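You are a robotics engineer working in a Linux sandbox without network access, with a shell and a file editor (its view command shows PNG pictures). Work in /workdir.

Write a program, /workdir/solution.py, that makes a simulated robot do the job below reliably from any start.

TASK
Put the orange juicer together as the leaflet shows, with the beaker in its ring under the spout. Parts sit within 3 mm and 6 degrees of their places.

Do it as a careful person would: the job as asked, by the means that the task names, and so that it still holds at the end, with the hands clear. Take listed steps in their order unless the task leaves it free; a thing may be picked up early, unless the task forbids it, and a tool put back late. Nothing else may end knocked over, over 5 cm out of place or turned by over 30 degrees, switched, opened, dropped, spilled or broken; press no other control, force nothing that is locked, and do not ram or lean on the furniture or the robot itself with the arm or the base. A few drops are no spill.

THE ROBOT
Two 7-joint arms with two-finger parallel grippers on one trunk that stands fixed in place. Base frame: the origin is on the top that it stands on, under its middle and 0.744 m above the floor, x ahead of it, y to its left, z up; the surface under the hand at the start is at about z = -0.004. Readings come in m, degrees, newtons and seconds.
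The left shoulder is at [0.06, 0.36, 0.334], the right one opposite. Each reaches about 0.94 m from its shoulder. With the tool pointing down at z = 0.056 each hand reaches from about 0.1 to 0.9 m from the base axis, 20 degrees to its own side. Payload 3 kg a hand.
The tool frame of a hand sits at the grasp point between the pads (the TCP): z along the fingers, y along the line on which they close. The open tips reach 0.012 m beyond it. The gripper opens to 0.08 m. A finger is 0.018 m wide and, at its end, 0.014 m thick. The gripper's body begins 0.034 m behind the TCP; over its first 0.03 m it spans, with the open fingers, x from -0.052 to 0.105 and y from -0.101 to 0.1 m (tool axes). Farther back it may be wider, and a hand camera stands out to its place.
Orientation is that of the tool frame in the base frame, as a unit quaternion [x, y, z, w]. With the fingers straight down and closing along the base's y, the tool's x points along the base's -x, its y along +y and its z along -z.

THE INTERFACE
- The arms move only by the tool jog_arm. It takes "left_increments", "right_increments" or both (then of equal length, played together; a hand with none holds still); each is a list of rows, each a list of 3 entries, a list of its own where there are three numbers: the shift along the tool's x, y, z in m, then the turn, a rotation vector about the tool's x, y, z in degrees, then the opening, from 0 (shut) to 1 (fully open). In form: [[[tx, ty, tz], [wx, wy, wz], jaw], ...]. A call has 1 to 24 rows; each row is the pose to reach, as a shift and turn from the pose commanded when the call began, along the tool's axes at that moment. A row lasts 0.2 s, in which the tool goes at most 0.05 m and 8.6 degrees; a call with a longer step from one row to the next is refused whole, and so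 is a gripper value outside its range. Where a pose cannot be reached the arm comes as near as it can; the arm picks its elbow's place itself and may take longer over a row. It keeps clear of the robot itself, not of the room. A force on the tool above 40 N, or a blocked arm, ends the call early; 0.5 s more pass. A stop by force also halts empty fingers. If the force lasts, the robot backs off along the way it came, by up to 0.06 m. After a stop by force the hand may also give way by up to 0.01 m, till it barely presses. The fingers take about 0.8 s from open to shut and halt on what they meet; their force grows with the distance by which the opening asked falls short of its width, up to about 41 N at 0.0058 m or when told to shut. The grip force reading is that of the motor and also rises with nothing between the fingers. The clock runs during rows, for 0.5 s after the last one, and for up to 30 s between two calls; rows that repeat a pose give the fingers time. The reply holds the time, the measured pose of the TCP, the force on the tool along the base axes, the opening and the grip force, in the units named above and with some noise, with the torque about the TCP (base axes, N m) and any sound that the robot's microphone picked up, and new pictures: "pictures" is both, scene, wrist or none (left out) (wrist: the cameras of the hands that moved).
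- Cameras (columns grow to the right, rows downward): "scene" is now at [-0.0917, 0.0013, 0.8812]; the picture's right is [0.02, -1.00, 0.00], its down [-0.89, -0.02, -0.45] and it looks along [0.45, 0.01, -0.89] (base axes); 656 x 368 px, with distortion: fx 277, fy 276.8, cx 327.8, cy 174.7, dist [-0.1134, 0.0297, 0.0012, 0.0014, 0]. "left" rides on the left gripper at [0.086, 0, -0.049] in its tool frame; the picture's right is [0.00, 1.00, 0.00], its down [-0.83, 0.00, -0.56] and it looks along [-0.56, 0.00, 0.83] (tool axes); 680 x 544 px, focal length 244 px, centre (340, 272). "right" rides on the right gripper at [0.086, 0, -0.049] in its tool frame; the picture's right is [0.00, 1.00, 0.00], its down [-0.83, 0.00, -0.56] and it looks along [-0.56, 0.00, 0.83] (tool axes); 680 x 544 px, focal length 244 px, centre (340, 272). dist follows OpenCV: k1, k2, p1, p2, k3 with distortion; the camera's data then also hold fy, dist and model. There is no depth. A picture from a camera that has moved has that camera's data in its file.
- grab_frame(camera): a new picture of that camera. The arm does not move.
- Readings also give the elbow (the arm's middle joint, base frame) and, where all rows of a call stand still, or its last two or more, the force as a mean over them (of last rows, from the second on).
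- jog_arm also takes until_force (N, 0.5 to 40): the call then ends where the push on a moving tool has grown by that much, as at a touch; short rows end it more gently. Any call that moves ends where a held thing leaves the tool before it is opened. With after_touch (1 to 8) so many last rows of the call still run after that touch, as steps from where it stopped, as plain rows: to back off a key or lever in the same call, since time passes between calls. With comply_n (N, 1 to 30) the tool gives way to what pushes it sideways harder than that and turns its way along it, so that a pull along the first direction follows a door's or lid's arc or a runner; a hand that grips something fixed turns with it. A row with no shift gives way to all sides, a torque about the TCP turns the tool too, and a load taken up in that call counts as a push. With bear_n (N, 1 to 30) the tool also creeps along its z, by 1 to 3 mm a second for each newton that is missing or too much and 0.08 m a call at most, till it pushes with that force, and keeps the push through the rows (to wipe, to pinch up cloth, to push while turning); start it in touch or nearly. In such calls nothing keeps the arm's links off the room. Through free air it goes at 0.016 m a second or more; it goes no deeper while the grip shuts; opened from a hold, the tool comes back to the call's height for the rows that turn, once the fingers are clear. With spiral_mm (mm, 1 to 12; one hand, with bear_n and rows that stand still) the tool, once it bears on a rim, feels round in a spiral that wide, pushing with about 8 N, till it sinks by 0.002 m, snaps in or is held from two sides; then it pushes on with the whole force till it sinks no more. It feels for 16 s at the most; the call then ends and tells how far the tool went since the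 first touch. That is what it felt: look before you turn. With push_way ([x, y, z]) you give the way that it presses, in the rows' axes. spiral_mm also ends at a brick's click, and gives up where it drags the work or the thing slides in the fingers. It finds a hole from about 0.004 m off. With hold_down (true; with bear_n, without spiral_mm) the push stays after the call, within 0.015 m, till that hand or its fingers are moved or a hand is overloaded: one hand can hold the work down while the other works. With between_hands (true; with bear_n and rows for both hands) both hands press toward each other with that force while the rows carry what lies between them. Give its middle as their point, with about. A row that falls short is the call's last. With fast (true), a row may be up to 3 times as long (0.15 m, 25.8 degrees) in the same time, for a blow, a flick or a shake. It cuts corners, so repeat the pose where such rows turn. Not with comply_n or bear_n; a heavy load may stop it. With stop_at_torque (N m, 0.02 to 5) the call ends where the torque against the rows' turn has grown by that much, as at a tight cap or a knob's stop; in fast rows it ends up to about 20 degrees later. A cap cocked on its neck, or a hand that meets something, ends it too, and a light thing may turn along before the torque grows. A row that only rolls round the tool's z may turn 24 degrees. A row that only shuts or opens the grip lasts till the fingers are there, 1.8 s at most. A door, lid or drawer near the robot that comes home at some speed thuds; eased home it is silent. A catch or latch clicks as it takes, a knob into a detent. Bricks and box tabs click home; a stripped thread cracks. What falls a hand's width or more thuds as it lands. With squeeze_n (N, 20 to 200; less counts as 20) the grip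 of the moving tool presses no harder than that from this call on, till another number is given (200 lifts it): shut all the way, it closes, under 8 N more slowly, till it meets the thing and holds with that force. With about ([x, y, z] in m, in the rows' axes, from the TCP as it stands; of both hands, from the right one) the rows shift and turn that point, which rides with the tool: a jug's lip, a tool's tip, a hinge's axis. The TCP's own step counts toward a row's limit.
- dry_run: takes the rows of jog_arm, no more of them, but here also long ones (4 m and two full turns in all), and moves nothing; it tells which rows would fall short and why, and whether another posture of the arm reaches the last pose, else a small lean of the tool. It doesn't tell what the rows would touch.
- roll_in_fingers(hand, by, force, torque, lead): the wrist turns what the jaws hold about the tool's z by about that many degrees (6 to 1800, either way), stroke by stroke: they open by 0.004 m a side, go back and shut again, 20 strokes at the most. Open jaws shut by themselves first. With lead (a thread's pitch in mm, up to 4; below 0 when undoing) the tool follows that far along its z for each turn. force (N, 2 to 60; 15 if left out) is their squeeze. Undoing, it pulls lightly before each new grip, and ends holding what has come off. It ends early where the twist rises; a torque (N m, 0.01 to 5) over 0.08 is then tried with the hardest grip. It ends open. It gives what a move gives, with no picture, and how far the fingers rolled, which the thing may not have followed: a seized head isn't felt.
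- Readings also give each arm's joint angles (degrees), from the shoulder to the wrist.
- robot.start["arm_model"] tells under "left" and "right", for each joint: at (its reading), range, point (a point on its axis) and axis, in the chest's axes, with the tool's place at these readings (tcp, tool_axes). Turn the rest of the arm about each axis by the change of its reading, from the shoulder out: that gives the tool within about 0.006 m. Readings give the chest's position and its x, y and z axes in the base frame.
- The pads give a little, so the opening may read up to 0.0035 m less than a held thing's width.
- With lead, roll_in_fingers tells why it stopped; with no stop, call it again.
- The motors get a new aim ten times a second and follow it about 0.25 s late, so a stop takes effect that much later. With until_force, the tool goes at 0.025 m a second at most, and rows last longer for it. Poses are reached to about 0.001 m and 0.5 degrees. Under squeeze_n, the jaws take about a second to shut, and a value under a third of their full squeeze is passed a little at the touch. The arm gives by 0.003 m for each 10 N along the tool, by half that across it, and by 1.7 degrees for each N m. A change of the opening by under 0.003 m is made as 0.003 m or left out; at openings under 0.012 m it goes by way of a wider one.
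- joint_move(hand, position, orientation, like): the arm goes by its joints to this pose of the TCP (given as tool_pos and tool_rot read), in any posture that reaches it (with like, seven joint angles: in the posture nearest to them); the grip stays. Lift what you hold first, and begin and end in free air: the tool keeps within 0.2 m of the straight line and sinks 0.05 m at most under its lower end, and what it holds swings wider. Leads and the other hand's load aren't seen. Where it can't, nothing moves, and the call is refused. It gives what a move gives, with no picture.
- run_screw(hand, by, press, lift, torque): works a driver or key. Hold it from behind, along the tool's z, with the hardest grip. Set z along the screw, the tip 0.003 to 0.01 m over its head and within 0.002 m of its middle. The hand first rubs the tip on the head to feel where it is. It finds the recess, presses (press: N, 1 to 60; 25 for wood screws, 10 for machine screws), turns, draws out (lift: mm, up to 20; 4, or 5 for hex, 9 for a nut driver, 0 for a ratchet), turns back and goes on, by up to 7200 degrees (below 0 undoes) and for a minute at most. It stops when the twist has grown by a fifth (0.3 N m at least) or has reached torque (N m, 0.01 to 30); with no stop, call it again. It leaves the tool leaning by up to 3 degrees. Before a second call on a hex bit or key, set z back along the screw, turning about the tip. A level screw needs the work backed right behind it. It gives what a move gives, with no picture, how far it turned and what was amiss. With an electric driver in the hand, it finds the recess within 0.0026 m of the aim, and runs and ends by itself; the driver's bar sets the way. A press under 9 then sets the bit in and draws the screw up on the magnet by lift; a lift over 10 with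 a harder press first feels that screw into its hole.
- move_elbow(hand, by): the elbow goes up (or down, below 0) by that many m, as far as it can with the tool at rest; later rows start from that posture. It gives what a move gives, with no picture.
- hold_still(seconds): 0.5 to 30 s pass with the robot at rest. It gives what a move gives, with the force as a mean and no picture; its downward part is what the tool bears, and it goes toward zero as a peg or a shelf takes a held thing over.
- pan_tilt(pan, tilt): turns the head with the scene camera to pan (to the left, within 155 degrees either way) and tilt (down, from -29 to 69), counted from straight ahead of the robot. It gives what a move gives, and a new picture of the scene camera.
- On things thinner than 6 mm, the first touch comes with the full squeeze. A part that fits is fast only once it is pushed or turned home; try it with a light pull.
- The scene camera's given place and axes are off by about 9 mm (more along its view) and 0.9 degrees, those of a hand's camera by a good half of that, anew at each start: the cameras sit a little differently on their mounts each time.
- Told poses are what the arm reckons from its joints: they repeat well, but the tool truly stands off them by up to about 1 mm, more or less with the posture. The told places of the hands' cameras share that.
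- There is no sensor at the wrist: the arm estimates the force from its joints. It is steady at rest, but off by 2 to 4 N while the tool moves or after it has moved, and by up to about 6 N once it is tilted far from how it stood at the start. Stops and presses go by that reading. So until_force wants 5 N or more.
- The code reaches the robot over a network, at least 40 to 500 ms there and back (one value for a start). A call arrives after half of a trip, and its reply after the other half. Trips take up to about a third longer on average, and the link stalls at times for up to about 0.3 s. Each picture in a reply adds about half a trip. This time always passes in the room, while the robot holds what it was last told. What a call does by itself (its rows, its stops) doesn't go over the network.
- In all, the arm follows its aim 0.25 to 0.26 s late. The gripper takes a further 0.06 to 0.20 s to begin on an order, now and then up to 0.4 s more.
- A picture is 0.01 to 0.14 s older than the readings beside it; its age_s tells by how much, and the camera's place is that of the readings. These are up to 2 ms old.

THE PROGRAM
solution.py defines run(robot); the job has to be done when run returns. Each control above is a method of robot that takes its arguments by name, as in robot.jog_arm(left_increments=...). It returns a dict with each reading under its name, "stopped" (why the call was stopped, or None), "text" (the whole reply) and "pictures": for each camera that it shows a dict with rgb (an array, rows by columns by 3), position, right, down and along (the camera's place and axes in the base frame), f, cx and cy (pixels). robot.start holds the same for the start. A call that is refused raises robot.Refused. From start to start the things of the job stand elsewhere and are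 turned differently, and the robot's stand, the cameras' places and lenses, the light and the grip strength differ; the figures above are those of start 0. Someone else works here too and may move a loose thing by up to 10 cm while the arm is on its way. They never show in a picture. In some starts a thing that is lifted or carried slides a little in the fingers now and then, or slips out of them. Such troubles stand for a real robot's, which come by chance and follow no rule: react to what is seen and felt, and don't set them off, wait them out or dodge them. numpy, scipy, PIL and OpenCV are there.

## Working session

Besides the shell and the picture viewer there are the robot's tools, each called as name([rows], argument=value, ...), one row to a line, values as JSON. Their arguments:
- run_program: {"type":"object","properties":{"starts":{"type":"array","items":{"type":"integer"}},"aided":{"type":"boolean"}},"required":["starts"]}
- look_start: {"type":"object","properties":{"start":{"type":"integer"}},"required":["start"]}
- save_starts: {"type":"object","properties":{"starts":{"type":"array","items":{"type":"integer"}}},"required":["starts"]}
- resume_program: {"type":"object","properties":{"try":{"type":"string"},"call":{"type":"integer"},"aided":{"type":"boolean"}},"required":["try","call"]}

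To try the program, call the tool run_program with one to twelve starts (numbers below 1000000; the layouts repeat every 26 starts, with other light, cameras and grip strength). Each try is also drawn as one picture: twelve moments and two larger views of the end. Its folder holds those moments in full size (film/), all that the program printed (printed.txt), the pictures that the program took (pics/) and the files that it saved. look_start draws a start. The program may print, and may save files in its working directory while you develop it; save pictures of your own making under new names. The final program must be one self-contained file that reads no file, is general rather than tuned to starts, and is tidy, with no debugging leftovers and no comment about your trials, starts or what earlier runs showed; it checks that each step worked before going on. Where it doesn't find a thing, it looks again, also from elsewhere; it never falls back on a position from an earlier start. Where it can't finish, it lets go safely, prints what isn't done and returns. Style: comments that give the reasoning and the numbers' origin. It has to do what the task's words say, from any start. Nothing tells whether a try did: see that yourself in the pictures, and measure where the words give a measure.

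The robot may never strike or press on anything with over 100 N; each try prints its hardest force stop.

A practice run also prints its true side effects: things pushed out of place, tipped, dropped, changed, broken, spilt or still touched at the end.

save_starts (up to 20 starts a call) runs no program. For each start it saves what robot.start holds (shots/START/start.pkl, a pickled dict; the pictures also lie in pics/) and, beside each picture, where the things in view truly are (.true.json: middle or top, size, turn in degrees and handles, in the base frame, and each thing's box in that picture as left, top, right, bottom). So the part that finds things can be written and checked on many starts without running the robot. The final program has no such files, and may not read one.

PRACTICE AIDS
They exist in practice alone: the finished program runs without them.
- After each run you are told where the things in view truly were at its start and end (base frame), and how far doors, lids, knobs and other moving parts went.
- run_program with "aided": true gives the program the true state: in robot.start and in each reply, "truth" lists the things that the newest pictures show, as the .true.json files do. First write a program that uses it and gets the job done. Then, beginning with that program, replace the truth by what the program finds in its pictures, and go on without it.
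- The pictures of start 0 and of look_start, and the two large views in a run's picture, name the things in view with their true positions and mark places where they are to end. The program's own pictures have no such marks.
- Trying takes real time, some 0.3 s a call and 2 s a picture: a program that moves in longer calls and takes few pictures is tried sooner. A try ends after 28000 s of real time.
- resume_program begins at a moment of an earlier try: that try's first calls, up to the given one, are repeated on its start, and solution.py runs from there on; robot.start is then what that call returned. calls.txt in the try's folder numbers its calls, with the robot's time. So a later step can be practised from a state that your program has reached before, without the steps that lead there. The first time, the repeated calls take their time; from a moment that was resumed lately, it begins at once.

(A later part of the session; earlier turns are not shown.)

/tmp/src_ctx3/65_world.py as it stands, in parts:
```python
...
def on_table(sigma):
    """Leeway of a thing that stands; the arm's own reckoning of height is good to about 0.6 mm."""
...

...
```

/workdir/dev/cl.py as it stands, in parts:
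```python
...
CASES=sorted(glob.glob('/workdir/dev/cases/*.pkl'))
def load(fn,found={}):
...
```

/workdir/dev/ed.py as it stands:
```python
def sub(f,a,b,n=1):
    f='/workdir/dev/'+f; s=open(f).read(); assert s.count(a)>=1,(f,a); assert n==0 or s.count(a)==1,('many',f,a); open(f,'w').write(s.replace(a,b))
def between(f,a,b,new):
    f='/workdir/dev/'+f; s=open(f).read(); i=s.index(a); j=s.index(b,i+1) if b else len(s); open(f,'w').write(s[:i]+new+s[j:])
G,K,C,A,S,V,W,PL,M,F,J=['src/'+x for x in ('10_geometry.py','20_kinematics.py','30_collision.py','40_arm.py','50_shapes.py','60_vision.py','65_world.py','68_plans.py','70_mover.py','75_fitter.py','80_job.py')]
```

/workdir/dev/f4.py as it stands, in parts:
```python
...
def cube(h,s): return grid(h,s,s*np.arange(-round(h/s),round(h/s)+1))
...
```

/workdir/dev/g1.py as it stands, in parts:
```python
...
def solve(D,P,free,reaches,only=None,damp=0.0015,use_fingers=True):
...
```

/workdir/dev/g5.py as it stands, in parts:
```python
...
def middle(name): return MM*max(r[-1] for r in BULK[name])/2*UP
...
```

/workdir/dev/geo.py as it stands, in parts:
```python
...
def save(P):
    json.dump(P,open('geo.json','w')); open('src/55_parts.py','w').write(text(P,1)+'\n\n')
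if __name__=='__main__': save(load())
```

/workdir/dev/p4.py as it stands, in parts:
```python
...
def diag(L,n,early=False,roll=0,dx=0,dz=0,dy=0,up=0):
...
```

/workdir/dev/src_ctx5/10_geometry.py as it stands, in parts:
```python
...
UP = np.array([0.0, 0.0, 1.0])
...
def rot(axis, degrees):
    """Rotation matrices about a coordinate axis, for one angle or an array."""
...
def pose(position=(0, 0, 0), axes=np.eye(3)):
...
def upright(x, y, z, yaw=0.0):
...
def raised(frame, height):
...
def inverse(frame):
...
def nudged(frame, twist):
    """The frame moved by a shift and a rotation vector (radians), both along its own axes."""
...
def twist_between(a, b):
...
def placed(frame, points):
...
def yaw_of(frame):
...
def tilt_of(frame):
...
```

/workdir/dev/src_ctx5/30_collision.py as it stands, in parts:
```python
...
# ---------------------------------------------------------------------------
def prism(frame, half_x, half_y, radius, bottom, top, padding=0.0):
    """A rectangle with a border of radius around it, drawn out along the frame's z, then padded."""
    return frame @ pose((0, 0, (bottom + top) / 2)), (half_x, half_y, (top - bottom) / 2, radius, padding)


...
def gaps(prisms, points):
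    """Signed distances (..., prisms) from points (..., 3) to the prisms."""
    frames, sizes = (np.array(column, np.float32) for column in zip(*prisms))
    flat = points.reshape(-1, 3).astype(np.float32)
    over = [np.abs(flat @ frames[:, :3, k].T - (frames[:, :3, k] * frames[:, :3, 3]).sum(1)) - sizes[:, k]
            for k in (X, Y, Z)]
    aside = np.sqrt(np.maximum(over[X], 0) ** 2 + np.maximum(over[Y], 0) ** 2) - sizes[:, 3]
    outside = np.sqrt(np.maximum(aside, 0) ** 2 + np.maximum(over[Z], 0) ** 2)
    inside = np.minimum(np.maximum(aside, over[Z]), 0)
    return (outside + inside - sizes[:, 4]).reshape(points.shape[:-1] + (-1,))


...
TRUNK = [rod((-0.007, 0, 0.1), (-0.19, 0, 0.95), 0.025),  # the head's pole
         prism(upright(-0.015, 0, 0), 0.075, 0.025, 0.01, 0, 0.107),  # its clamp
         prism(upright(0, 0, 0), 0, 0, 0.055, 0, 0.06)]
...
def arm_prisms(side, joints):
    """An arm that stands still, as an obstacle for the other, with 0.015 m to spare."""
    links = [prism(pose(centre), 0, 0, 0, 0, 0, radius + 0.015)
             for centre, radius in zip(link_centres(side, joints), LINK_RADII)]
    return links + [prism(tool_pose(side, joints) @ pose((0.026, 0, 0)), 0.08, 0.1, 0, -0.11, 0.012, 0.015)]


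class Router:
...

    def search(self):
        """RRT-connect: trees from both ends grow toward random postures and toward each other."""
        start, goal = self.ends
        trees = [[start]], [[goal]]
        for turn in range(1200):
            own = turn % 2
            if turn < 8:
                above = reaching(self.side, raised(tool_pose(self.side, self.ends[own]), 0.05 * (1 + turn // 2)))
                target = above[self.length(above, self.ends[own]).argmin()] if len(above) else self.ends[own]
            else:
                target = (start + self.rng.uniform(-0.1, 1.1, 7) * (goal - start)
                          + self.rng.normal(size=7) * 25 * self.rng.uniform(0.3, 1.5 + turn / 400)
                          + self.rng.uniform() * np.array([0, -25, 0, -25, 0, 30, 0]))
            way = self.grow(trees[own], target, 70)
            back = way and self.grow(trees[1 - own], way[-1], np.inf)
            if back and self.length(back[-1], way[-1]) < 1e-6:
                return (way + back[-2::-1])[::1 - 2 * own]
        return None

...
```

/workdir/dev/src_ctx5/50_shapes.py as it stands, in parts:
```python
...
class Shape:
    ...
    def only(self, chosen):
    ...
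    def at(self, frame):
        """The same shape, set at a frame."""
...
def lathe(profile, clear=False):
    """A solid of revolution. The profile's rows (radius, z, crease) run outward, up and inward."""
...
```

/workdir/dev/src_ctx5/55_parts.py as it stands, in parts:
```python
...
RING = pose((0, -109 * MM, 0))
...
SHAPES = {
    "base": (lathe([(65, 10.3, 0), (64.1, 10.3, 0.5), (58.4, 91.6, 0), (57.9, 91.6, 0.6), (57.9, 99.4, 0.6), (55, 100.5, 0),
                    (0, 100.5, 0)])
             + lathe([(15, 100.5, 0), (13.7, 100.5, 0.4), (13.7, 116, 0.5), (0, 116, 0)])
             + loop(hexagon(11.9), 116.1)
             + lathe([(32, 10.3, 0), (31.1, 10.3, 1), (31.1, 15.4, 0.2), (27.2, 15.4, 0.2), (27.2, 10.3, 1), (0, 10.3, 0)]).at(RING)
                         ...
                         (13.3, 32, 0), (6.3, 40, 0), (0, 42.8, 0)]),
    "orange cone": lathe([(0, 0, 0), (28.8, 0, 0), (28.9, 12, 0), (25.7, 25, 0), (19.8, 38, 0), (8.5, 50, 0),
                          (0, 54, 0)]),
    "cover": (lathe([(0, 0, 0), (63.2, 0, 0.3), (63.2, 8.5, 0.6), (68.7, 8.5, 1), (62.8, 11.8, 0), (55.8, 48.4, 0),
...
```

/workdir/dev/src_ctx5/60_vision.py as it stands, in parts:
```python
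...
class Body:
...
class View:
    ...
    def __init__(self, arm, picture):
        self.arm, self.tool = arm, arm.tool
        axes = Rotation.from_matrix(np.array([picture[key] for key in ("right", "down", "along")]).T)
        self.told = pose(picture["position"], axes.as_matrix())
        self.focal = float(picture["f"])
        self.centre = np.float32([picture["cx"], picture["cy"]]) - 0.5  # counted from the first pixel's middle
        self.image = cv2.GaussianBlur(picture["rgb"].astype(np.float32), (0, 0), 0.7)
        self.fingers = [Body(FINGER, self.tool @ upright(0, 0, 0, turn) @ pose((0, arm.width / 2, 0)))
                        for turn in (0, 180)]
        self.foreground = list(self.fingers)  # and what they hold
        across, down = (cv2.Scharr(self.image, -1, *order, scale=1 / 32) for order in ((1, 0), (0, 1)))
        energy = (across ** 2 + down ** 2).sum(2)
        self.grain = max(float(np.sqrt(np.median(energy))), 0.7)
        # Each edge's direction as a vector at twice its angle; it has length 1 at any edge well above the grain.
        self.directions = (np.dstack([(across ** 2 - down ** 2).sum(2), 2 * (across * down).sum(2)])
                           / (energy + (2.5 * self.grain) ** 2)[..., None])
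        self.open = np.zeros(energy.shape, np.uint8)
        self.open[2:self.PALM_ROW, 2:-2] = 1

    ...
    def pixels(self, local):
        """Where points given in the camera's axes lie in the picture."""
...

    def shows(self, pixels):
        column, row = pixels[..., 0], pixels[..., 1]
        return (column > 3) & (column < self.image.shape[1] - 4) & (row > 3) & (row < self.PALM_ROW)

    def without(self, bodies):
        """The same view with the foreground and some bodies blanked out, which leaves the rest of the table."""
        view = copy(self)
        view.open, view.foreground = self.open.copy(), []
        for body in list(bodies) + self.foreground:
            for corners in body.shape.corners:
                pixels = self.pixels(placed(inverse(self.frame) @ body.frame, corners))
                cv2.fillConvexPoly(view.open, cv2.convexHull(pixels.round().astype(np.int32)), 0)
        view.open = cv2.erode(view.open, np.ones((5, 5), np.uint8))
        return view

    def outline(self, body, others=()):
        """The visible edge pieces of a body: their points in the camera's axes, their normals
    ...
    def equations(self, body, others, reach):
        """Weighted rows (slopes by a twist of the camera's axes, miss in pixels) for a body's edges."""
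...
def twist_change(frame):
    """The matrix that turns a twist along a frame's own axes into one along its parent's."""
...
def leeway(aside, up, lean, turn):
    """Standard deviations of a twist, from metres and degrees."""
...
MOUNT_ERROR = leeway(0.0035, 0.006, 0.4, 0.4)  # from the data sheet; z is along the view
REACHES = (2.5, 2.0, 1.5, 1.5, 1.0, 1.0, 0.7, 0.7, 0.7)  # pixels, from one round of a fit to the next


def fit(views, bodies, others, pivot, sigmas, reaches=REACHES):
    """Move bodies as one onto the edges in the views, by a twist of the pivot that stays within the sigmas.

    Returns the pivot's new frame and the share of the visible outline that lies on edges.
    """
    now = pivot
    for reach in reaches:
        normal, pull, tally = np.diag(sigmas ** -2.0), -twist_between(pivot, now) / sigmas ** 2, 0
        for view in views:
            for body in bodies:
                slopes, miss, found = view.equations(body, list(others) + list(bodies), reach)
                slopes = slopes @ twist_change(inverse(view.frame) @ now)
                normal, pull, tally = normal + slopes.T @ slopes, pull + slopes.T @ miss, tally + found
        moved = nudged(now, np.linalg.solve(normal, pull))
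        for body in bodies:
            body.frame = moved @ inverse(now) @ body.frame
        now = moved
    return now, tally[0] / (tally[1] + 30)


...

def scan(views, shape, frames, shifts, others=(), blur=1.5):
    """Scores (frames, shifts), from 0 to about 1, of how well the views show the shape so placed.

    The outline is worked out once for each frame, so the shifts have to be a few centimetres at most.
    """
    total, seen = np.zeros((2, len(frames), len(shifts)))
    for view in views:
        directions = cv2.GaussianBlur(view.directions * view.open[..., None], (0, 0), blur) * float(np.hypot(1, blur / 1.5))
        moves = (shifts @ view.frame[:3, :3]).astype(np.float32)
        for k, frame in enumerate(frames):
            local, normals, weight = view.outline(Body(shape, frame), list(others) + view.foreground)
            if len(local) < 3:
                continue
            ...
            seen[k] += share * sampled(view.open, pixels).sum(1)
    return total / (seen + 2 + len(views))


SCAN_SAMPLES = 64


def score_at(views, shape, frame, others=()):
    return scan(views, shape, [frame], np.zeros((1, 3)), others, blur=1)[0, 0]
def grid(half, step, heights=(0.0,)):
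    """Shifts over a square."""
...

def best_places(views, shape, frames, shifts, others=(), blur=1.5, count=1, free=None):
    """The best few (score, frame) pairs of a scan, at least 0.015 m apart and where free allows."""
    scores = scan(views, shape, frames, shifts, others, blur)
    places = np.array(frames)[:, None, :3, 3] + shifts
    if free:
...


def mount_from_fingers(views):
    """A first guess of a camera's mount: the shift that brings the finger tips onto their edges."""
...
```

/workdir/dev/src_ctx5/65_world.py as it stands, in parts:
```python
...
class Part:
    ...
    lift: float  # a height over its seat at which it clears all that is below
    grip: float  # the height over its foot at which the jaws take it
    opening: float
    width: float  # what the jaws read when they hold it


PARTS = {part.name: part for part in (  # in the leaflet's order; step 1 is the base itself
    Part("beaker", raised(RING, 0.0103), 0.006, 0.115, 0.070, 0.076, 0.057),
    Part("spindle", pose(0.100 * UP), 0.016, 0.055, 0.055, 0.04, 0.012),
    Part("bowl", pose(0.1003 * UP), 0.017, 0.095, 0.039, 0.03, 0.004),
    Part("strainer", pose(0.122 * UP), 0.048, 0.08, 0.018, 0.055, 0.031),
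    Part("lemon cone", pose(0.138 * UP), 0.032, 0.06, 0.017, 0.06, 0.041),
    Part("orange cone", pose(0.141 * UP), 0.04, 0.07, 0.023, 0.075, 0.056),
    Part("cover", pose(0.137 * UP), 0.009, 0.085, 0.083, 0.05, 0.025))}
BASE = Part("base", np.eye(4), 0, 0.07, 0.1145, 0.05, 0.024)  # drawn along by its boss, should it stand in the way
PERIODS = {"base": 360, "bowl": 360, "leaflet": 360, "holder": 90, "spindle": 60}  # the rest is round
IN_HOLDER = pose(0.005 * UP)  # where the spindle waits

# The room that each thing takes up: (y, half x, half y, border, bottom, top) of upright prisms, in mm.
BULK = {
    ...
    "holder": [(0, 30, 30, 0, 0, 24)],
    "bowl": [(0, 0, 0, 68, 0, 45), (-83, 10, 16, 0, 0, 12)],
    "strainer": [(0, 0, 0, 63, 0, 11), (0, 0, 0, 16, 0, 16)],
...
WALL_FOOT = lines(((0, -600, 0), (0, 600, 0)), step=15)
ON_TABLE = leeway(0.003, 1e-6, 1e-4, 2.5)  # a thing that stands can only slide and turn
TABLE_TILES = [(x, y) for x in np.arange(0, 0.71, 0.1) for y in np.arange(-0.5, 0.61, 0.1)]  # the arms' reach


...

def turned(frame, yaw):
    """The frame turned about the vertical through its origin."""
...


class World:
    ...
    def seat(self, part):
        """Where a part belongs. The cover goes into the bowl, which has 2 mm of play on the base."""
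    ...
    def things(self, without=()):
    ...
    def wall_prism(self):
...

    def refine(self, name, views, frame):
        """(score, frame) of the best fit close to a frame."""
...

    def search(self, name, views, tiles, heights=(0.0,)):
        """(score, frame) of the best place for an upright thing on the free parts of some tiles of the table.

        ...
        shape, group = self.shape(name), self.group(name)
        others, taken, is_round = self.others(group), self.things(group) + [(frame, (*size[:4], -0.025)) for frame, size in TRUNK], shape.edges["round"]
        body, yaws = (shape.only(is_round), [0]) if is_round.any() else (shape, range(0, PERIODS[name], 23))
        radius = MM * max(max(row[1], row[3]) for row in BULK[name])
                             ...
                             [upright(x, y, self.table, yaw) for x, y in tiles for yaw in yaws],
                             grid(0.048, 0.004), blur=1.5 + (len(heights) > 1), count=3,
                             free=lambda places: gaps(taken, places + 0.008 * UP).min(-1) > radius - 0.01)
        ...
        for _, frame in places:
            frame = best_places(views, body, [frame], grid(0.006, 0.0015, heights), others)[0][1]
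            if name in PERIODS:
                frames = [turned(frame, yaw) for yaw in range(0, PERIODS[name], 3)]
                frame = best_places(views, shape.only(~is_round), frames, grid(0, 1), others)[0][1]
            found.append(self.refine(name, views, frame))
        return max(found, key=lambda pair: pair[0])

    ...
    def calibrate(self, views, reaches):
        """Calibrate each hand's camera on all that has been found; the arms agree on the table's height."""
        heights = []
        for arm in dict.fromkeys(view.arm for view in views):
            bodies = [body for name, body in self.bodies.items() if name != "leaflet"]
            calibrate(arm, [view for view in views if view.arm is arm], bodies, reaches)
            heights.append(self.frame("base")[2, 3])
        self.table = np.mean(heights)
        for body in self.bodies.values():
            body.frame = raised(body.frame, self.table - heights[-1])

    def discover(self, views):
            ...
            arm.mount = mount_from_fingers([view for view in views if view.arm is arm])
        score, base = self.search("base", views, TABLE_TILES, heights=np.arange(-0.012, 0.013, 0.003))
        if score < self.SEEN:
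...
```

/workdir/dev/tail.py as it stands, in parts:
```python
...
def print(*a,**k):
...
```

View /tmp/m.png

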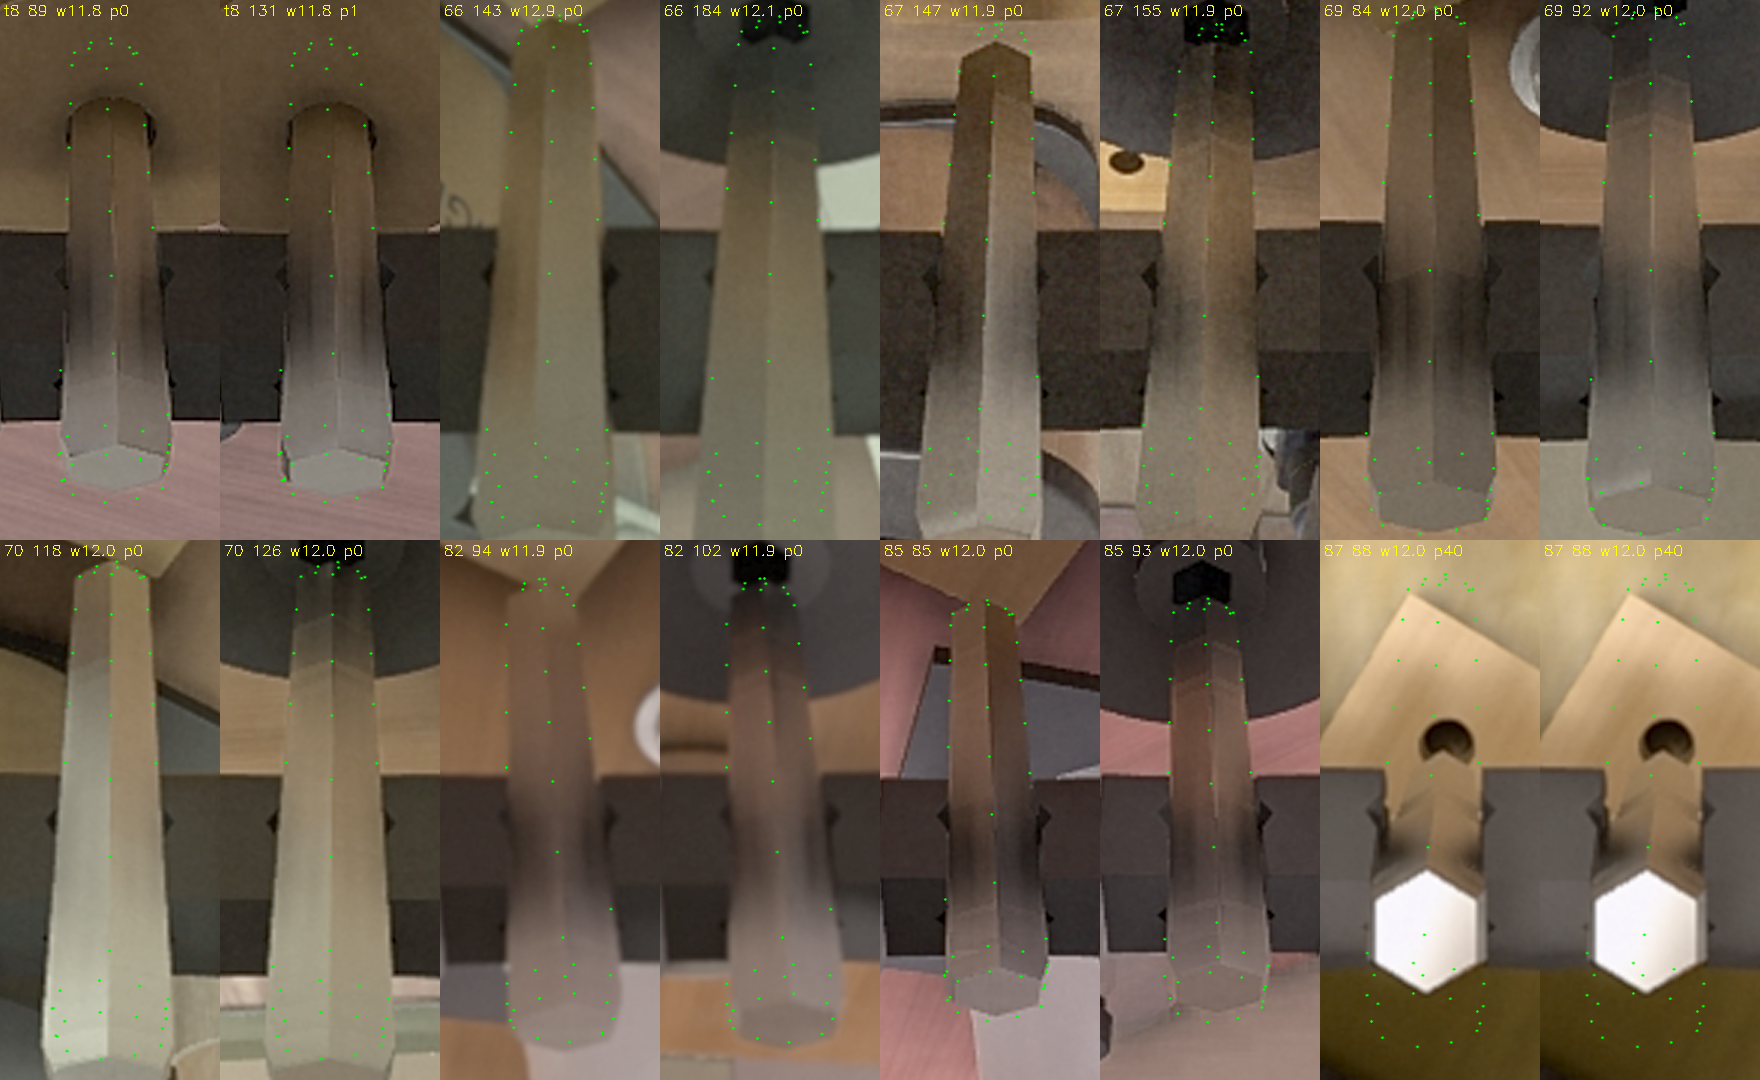

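```bash
cd /workdir/dev && export OMP_NUM_THREADS=1; cat > /tmp/e.py <<'E'
from ed import *
P='src/55_parts.py'
sub(P,'''"orange cone": lathe([(0, 0, 0), (28.8, 0, 0), (28.9, 12, 0), (25.7, 25, 0), (19.8, 38, 0), (8.5, 50, 0),
                          (0, 54, 0)]),''','''"orange cone": lathe([(0, 40, 0), (19, 19, 0), (21.5, 0, 0.8), (28.8, 0, 0.4), (28.9, 12, 0), (25.7, 25, 0),
                          (19.8, 38, 0), (8.5, 50, 0), (0, 54, 0)]),''')
sub(V,'''        self.open[2:self.PALM_ROW, 2:-2] = 1''','''        self.open[3:self.PALM_ROW, 3:-3] = 1''')
between(V,'    def shows(self, pixels):','    def without(','''    def shows(self, pixels):
        column, row = np.clip(pixels.round().astype(int), 0, np.array(self.open.shape[::-1]) - 1).T
        return self.open[row, column] > 0

    def unexplained(self, bodies):
        """The same view with the edges of some bodies blanked out, which leaves what else lies on them."""
        view = copy(self)
        view.open = self.open.copy()
        for body in bodies:
            local, normals, _ = self.outline(body, bodies)
            half = normals @ [[0, 1], [-1, 0]] * 0.003 * self.focal / local[:, 2:]
            strokes = self.pixels(local)[:, None] + np.stack([-half, half], 1)
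            cv2.polylines(view.open, strokes.round().astype(np.int32), False, 0, 3)
        return view

''')
sub(V,'''    Returns the pivot's new frame and the share of the visible outline that lies on edges.
    """
    now = pivot
    for reach in reaches:
        normal, pull, tally = np.diag(sigmas ** -2.0), -twist_between(pivot, now) / sigmas ** 2, 0
        for view in views:
            for body in bodies:
                slopes, miss, found = view.equations(body, list(others) + list(bodies), reach)
                slopes = slopes @ twist_change(inverse(view.frame) @ now)
                normal, pull, tally = normal + slopes.T @ slopes, pull + slopes.T @ miss, tally + found
        moved = nudged(now, np.linalg.solve(normal, pull))
        for body in bodies:
            body.frame = moved @ inverse(now) @ body.frame
        now = moved
    return now, tally[0] / (tally[1] + 30)
''','''    Returns the share of the outline that lies right on edges, and the new frame. The share tells near
    misses apart better than a scan's score does; under 200 pixels of outline, it is discounted by half.
    """
    now, offset = pivot, inverse(pivot) @ frame
    for reach in REACHES:
        normal, pull, tally = np.diag(sigmas ** -2.0), -twist_between(pivot, now) / sigmas ** 2, 0
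        for view in views:
            slopes, miss, found = view.equations(Body(shape, now @ offset), others, reach)
            slopes = slopes @ twist_change(inverse(view.frame) @ now)
            normal, pull, tally = normal + slopes.T @ slopes, pull + slopes.T @ miss, tally + found
        now = nudged(now, np.linalg.solve(normal, pull))
    return tally[0] / (tally[1] + 200), now @ offset
''')
sub(V,'''def fit(views, bodies, others, pivot, sigmas, reaches=REACHES):
    """Move bodies as one onto''','''def fit(views, shape, frame, others, pivot, sigmas):
    """Move a shape onto''')
sub(V,'def scan(views, shape, frames, shifts, others=(), blur=1.5):','def scan(views, shape, frames, shifts, others=(), blur=1.5, doubt=1):')
sub(V,'''so the shifts have to be a few centimetres at most.
''','''so the shifts have to be a few centimetres at most.
    The more doubt, the more a place loses where little of the outline can be seen.
''')
sub(V,'(seen + 2 + len(views))','(seen + 2 + doubt * len(views))')
sub(V,'''others=(), blur=1.5, count=1, free=None):''','''others=(), count=1, free=None, **options):''')
sub(V,'scan(views, shape, frames, shifts, others, blur)','scan(views, shape, frames, shifts, others, **options)')
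sub(V,'''def best_places(''','''def cube(half, step):
    return grid(half, step, np.unique(grid(half, step)))


def best(pairs):
    """The (score, frame) pair with the highest score."""
    return max(pairs, key=lambda pair: pair[0])


def best_places(''')
sub(V,'''def mount_from_fingers''','''def best_place(*arguments, **options):
    return best_places(*arguments, **options)[0][1]


def mount_from_fingers''')
sub(V,'''

SCAN_SAMPLES = 64
''','')
sub(V,'''to the next
''','''to the next
SCAN_SAMPLES = 64  # points along an outline
''')

# tubes
sub(C,'''def prism(frame, half_x, half_y, radius, bottom, top, padding=0.0):
    """A rectangle with a border of radius around it, drawn out along the frame's z, then padded."""
    return frame @ pose((0, 0, (bottom + top) / 2)), (half_x, half_y, (top - bottom) / 2, radius, padding)''','''def prism(frame, half_x, half_y, radius, bottom, top, wall=np.inf, padding=0.0):
    """A rectangle with a border of radius around it, drawn out along the frame's z; a tube, if it has a wall."""
    return frame @ pose((0, 0, (bottom + top) / 2)), (half_x, half_y, (top - bottom) / 2, radius, wall, padding)''')
sub(C,'''- sizes[:, 3]
''','''- sizes[:, 3]
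    aside = np.maximum(aside, -aside - sizes[:, 4])
''')
sub(C,'(outside + inside - sizes[:, 4])','(outside + inside - sizes[:, 5])')
sub(C,'0, 0, 0, 0, 0, radius + 0.015)','0, 0, 0, 0, 0, padding=radius + 0.015)')
sub(C,'-0.11, 0.012, 0.015)]','-0.11, 0.012, padding=0.015)]')

sub(W,'''    "bowl": [(0, 0, 0, 68, 0, 45), (-83, 10, 16, 0, 0, 12)],''','''    "bowl": [(0, 0, 0, 68, 0, 45, 3.5), (-83, 10, 16, 0, 0, 12), (0, 0, 0, 18, 0, 21)],''')
sub(W,'(y, half x, half y, border, bottom, top) of','(y, half x, half y, border, bottom, top, wall) of')
between(W,'    grip: float  # the height','PERIODS =','''    grip: float  # the height over its foot at which the jaws take it
    opening: float
    width: float  # what the jaws read when they hold it
    rocking: float = 15  # a tilt from which it surely rocks back onto its foot
    lying: tuple = ()  # the other tilts at which it rests on a table


PARTS = {part.name: part for part in (  # in the leaflet's order; step 1 is the base itself
    Part("beaker", raised(RING, 0.0103), 0.006, 0.115, 0.070, 0.076, 0.057, 15, (88, 180)),
    Part("spindle", pose(0.100 * UP), 0.016, 0.055, 0.055, 0.04, 0.012, 2, (90,)),
    Part("bowl", pose(0.1003 * UP), 0.017, 0.095, 0.039, 0.03, 0.004),
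    Part("strainer", pose(0.122 * UP), 0.048, 0.08, 0.018, 0.055, 0.031),
    Part("lemon cone", pose(0.138 * UP), 0.032, 0.06, 0.017, 0.06, 0.041, 35, (113,)),
    Part("orange cone", pose(0.141 * UP), 0.04, 0.07, 0.023, 0.075, 0.056, 35, (119,)),
    Part("cover", pose(0.137 * UP), 0.009, 0.085, 0.083, 0.05, 0.025))}
BASE = Part("base", np.eye(4), 0, 0.07, 0.1145, 0.05, 0.024)  # drawn along by its boss, should it stand in the way
''')
sub(W,'''can only slide and turn
''','''can only slide and turn
LOOSE = leeway(0.002, 0.002, 3, 3)
''')
sub(W,'''def turned(frame, yaw):''','''def middle(name, frame=np.eye(4)):
    """A thing's frame, shifted along its axis to half its height."""
    return frame @ pose(SHAPES[name].edges["point"][:, Z].max() / 2 * UP)


def heights(name, frame):
    """The heights of a thing's lowest and highest point."""
    z = placed(frame, SHAPES[name].edges["point"])[:, Z]
    return z.min(), z.max()


def attitudes(part):
    """The ways in which a part rests on a level top, in one list for each tilt; the slim spindle needs finer steps."""
    yaws = range(0, 180, 7) if part.name == "spindle" else range(0, 360, 15)
    return [[rot(Z, yaw) @ rot(Y, tilt) for yaw in (yaws if tilt % 180 else [0])] for tilt in (0,) + part.lying]


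def turned(frame, yaw):''')
between(W,'    def refine(self','    def search(','''    def on_table(self, name, frame):
        """The frame, let down till the thing touches the table."""
        return raised(frame, self.table - (heights(name, frame)[0] if tilt_of(frame) > 0.1 else frame[Z, 3]))

    def is_level(self, name, frame):
        """Whether a thing stands upright, on the table or where it belongs."""
        feet = [0.0] + [PARTS[name].seat[Z, 3]] * (name in PARTS) + [IN_HOLDER[Z, 3]] * (name == "spindle") if name in PARTS else [0.0]
        return tilt_of(frame) < 0.1 and np.abs(frame[Z, 3] - self.table - feet).min() < 1e-4

    def refine(self, name, views, frame):
        """(score, frame) of the best fit close to a frame."""
        shape, others = self.shape(name), self.others(self.group(name))
        turns = range(-30, 30, 5) if name == "spindle" else (-2, 0, 2) if name in PERIODS else (0,)
        frame = best_place(views, shape, [frame @ upright(0, 0, 0, turn) for turn in turns], grid(0.004, 0.0008), others)
        sigmas = ON_TABLE if self.is_level(name, frame) else LOOSE
        frame = fit(views, shape, frame, others, middle(name, frame), sigmas)[1]
        return score_at(views, shape, frame, others), frame

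    def settle(self, name, views, frame):
        """(share, frame) of the best fit within about 0.015 m and 25 degrees of a part's frame."""
        centre = middle(name)
        shape, others, frame = SHAPES[name].at(inverse(centre)), self.others([name]), frame @ centre
        is_round = shape.edges["round"]
        for swing, reach, blur in ((12, 0.009, 2.5), (8, 0.0045, 2), (4, 0.003, 1.5)):
            frames = [frame @ pose(axes=rot(X, a) @ rot(Y, b)) for a, b, _ in grid(swing, swing)]
            frame = best_place(views, shape.only(is_round == is_round.any()), frames, cube(reach, reach / 3), others,
                               blur=blur, doubt=15)
        if name in PERIODS:
            frames = [frame @ upright(0, 0, 0, turn) for turn in range(0, PERIODS[name], 4)]
            frame = best_place(views, shape.only(~is_round), frames, grid(0, 1), others)
        share, frame = fit(views, shape, frame, others, frame, LOOSE)
        return share, frame @ inverse(centre)

    def level(self, name, views, frame):
        """(share, frame) of the best fit with the part upright on the table, which is likelier than a slight tilt."""
        frame = upright(*middle(name, frame)[:2, 3], self.table, yaw_of(frame))
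        share, frame = fit(views, SHAPES[name], frame, self.others([name]), frame, ON_TABLE)
        return 1.2 * share, frame

    def hunt(self, name, views, tiles, near):
        """(score, frame) of a part that may lie anyhow: on some tiles of the table, or on things near a place."""
        centre, others = middle(name), self.others([name])
        is_round = SHAPES[name].edges["round"]
        shape = SHAPES[name].only(is_round == is_round.any()).at(inverse(centre))
        fixed = TRUNK + [self.wall_prism(), prism(self.frame("leaflet"), 0.21, 0.1, 0.015, 0, 0.1)]
        solid = fixed + self.things([name, "beaker", "cover"])
        options = dict(count=3, doubt=15, free=lambda places: gaps(solid, places).min(-1) > -0.003)
        fresh = [view.unexplained(others) for view in views]
        bare = [view.without(others) for view in fresh]
        plain = [view.without([self.bodies["leaflet"]]) for view in fresh]
        places = []
        for group in attitudes(PARTS[name]):
            height = middle(name, self.on_table(name, pose(axes=group[0])))[Z, 3]
            step = 0.004 if len(group) > 1 else 0.002
            frames = [pose((x, y, height), axes) for x, y in tiles for axes in group]
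            places += best_places(bare, shape, frames, grid(0.048, step), blur=500 * step, **options)
            frames = [pose((*near, height + level), axes) for level in (0.03, 0.09, 0.15) for axes in group]
            shifts = grid(0.072, 1.5 * step, np.arange(-0.027, 0.03, 1.5 * step))
            places += best_places(plain, shape, frames, shifts, blur=625 * step, **options)
        found = [self.settle(name, fresh, frame @ inverse(centre)) for _, frame in places]
        found += [self.level(name, fresh, frame) for _, frame in found
                  if tilt_of(frame) < 15 and frame[Z, 3] < self.table + 0.01]
        self.found = found
        frame = best(found)[1]
        return score_at(fresh, SHAPES[name], frame, others), frame

''')
sub(W,'''        others, taken, is_round = self.others(group), self.things(group) + [(frame, (*size[:4], -0.025)) for frame, size in TRUNK], shape.edges["round"]
''','''        others, is_round = self.others(group), shape.edges["round"]
        taken = self.things(group) + [(frame, (*size[:5], -0.025)) for frame, size in TRUNK]  # without its margin
''')
sub(W,'def search(self, name, views, tiles, heights=(0.0,)):','def search(self, name, views, tiles, levels=(0.0,)):')
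sub(W,'(len(heights) > 1)','(len(levels) > 1)')
sub(W,'best_places(views, body, [frame], grid(0.006, 0.0015, heights), others)[0][1]','best_place(views, body, [frame], grid(0.006, 0.0015, levels), others)')
sub(W,'best_places(views, shape.only(~is_round), frames, grid(0, 1), others)[0][1]','best_place(views, shape.only(~is_round), frames, grid(0, 1), others)')
sub(W,'return max(found, key=lambda pair: pair[0])','return best(found)')
sub(W,'heights=np.arange','levels=np.arange')
sub(W,'        heights = []\n','        levels = []\n'); sub(W,'heights.append','levels.append'); sub(W,'np.mean(heights)','np.mean(levels)'); sub(W,'heights[-1]','levels[-1]')
sub(W,'''        feet = [0.0] + [PARTS[name].seat[Z, 3]] * (name in PARTS) + [IN_HOLDER[Z, 3]] * (name == "spindle") if name in PARTS else [0.0]
''','''        feet = [0.0, IN_HOLDER[Z, 3], PARTS.get(name, BASE).seat[Z, 3]]
''')
E
PYTHONPATH=. python3 /tmp/e.py
cat > f6.py <<'E'
from cl import *
found={}; last=None; out={}
for fn in CASES:
    tag=fn[19:-4]
    if int(tag[:2])%2!=int(sys.argv[1]): continue
    if tag[:2]!=last: found={}; last=tag[:2]
    c,W,V=load(fn,found); n=c['name']; t=c['truth'][n]; near=np.array(c['drop'][:2]); t0=time.process_time()
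    s,f=W.hunt(n,V,grid(.2,.1)[:,:2]+near,near); R=W.found
    e=lambda f:np.linalg.norm(placed(middle(n,f),(0,-0.0155*(n=='bowl'),0))-t['centre'])*1000
    ok=lambda f:e(f)<6 and min(abs(tilt_of(f)-t['tilt']),abs(180-tilt_of(f)-t['tilt'])+999*(n!='spindle'))<10
    good=[r for r in R if ok(r[1])]; bad=[r for r in R if not ok(r[1])]
    g=max(good,key=lambda r:r[0],default=None); b=max(bad,key=lambda r:r[0],default=None)
    if g: found[n]=g[1]; out[tag]=g[1]
    d=lambda g:g and f'{g[0]:.2f} e{e(g[1]):.0f} t{tilt_of(g[1]):.0f}'
    print('ok ' if ok(f) else 'BAD',tag,t['tilt'],f'{s:.2f}',len(good),d(g),'|',d(b),round(time.process_time()-t0),flush=True)
pickle.dump(out,open(f'found{sys.argv[1]}.pkl','wb'))
E
(timeout 570 python3 f6.py 0 > /tmp/a0 2>&1 &  timeout 570 python3 f6.py 1 > /tmp/a1 2>&1; wait); cat /tmp/a0 /tmp/a1 | paste - -
```

```text
Traceback (most recent call last):	  File "/workdir/dev/f6.py", line 8, in <module>
  File "src", line 1224, in hunt	  File "src", line 987, in best_places
  File "src", line 961, in scan	  File "src", line 773, in sampled
cv2.error: OpenCV(4.12.0) /io/opencv/modules/imgproc/src/imgwarp.cpp:1713: error: (-215:Assertion failed) dst.cols < SHRT_MAX && dst.rows < SHRT_MAX && src.cols < SHRT_MAX && src.rows < SHRT_MAX in function 'remap'	
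Traceback (most recent call last):	  File "/workdir/dev/f6.py", line 8, in <module>
  File "src", line 1224, in hunt	  File "src", line 987, in best_places
  File "src", line 961, in scan	  File "src", line 773, in sampled
cv2.error: OpenCV(4.12.0) /io/opencv/modules/imgproc/src/imgwarp.cpp:1713: error: (-215:Assertion failed) dst.cols < SHRT_MAX && dst.rows < SHRT_MAX && src.cols < SHRT_MAX && src.rows < SHRT_MAX in function 'remap'	
```

```bash
cd /workdir/dev; wc -l src/*; cat build.sh; cat ed.py; cat src/00_head.py src/10_geometry.py
```

```text
    1 src/00_head.py
   99 src/10_geometry.py
  109 src/20_kinematics.py
  252 src/30_collision.py
  112 src/40_arm.py
  148 src/50_shapes.py
   41 src/55_parts.py
  249 src/60_vision.py
  311 src/65_world.py
   62 src/68_plans.py
  124 src/70_mover.py
  154 src/75_fitter.py
  145 src/80_job.py
 1807 total
cd /workdir/dev
if [ "$1" = final ]; then cat src/*.py > ../solution.py; else cat src/*.py tail.py $1 > ../solution.py; fi
python3 -m pyflakes ../solution.py 2>/dev/null; python3 -c "import ast;ast.parse(open('/workdir/solution.py').read())"
def sub(f,a,b,n=1):
    f='/workdir/dev/'+f; s=open(f).read(); assert s.count(a)>=1,(f,a); assert n==0 or s.count(a)==1,('many',f,a); open(f,'w').write(s.replace(a,b))
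def between(f,a,b,new):
    f='/workdir/dev/'+f; s=open(f).read(); i=s.index(a); j=s.index(b,i+1) if b else len(s); open(f,'w').write(s[:i]+new+s[j:])
G,K,C,A,S,V,W,PL,M,F,J=['src/'+x for x in ('10_geometry.py','20_kinematics.py','30_collision.py','40_arm.py','50_shapes.py','60_vision.py','65_world.py','68_plans.py','70_mover.py','75_fitter.py','80_job.py')]
"""Put the orange juicer together as its leaflet shows."""
from copy import copy
from dataclasses import dataclass, field, replace

import cv2
import numpy as np
from scipy.spatial import ConvexHull
from scipy.spatial.transform import Rotation


class Trouble(Exception):
    """A step did not work; the message says what was seen or felt."""


class Slip(Trouble):
    """A part has left the hand, at about the given frame."""

    def __init__(self, name, frame):
        super().__init__(f"the {name} slipped out of the fingers")
        self.name, self.frame = name, frame


# ---------------------------------------------------------------------------
# Poses: 4 x 4 matrices, lengths in metres, angles in degrees
# ---------------------------------------------------------------------------
X, Y, Z = 0, 1, 2
UP = np.array([0.0, 0.0, 1.0])
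FINGERS_DOWN = np.diag([-1.0, 1.0, -1.0])


def rot(axis, degrees):
    """Rotation matrices about a coordinate axis, for one angle or an array."""
    angle = np.radians(np.asarray(degrees, float))
    i, j = (axis + 1) % 3, (axis + 2) % 3
    matrix = np.zeros(angle.shape + (3, 3))
    matrix[..., axis, axis] = 1
    matrix[..., i, i] = matrix[..., j, j] = np.cos(angle)
    matrix[..., j, i] = np.sin(angle)
    matrix[..., i, j] = -np.sin(angle)
    return matrix


def pose(position=(0, 0, 0), axes=np.eye(3)):
    matrix = np.eye(4)
    matrix[:3, :3], matrix[:3, 3] = axes, position
    return matrix


def upright(x, y, z, yaw=0.0):
    return pose((x, y, z), rot(Z, yaw))


def shifted(frame, step):
    """The frame moved by a step given in base axes."""
    return pose(frame[:3, 3] + step, frame[:3, :3])


def raised(frame, height):
    return shifted(frame, height * UP)


def inverse(frame):
    return pose(-frame[:3, 3] @ frame[:3, :3], frame[:3, :3].T)


def nudged(frame, twist):
    """The frame moved by a shift and a rotation vector (radians), both along its own axes."""
    return frame @ pose(twist[:3], Rotation.from_rotvec(twist[3:]).as_matrix())


def twist_between(a, b):
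    move = inverse(a) @ b
    return np.concatenate([move[:3, 3], Rotation.from_matrix(move[:3, :3]).as_rotvec()])


def placed(frame, points):
    return np.asarray(points) @ frame[:3, :3].T + frame[:3, 3]


def yaw_of(frame):
    return np.degrees(np.arctan2(frame[1, 0] - frame[0, 1], frame[0, 0] + frame[1, 1]))


def tilt_of(frame):
    return np.degrees(np.arccos(np.clip(frame[2, 2], -1, 1)))


def wrapped(angle, period=360.0):
    return (angle + period / 2) % period - period / 2


def apart(a, b):
    """Distance between two frames as seen from above."""
    return np.linalg.norm(a[:2, 3] - b[:2, 3])


def unit(vectors):
    return vectors / (np.linalg.norm(vectors, axis=-1, keepdims=True) + 1e-12)
```

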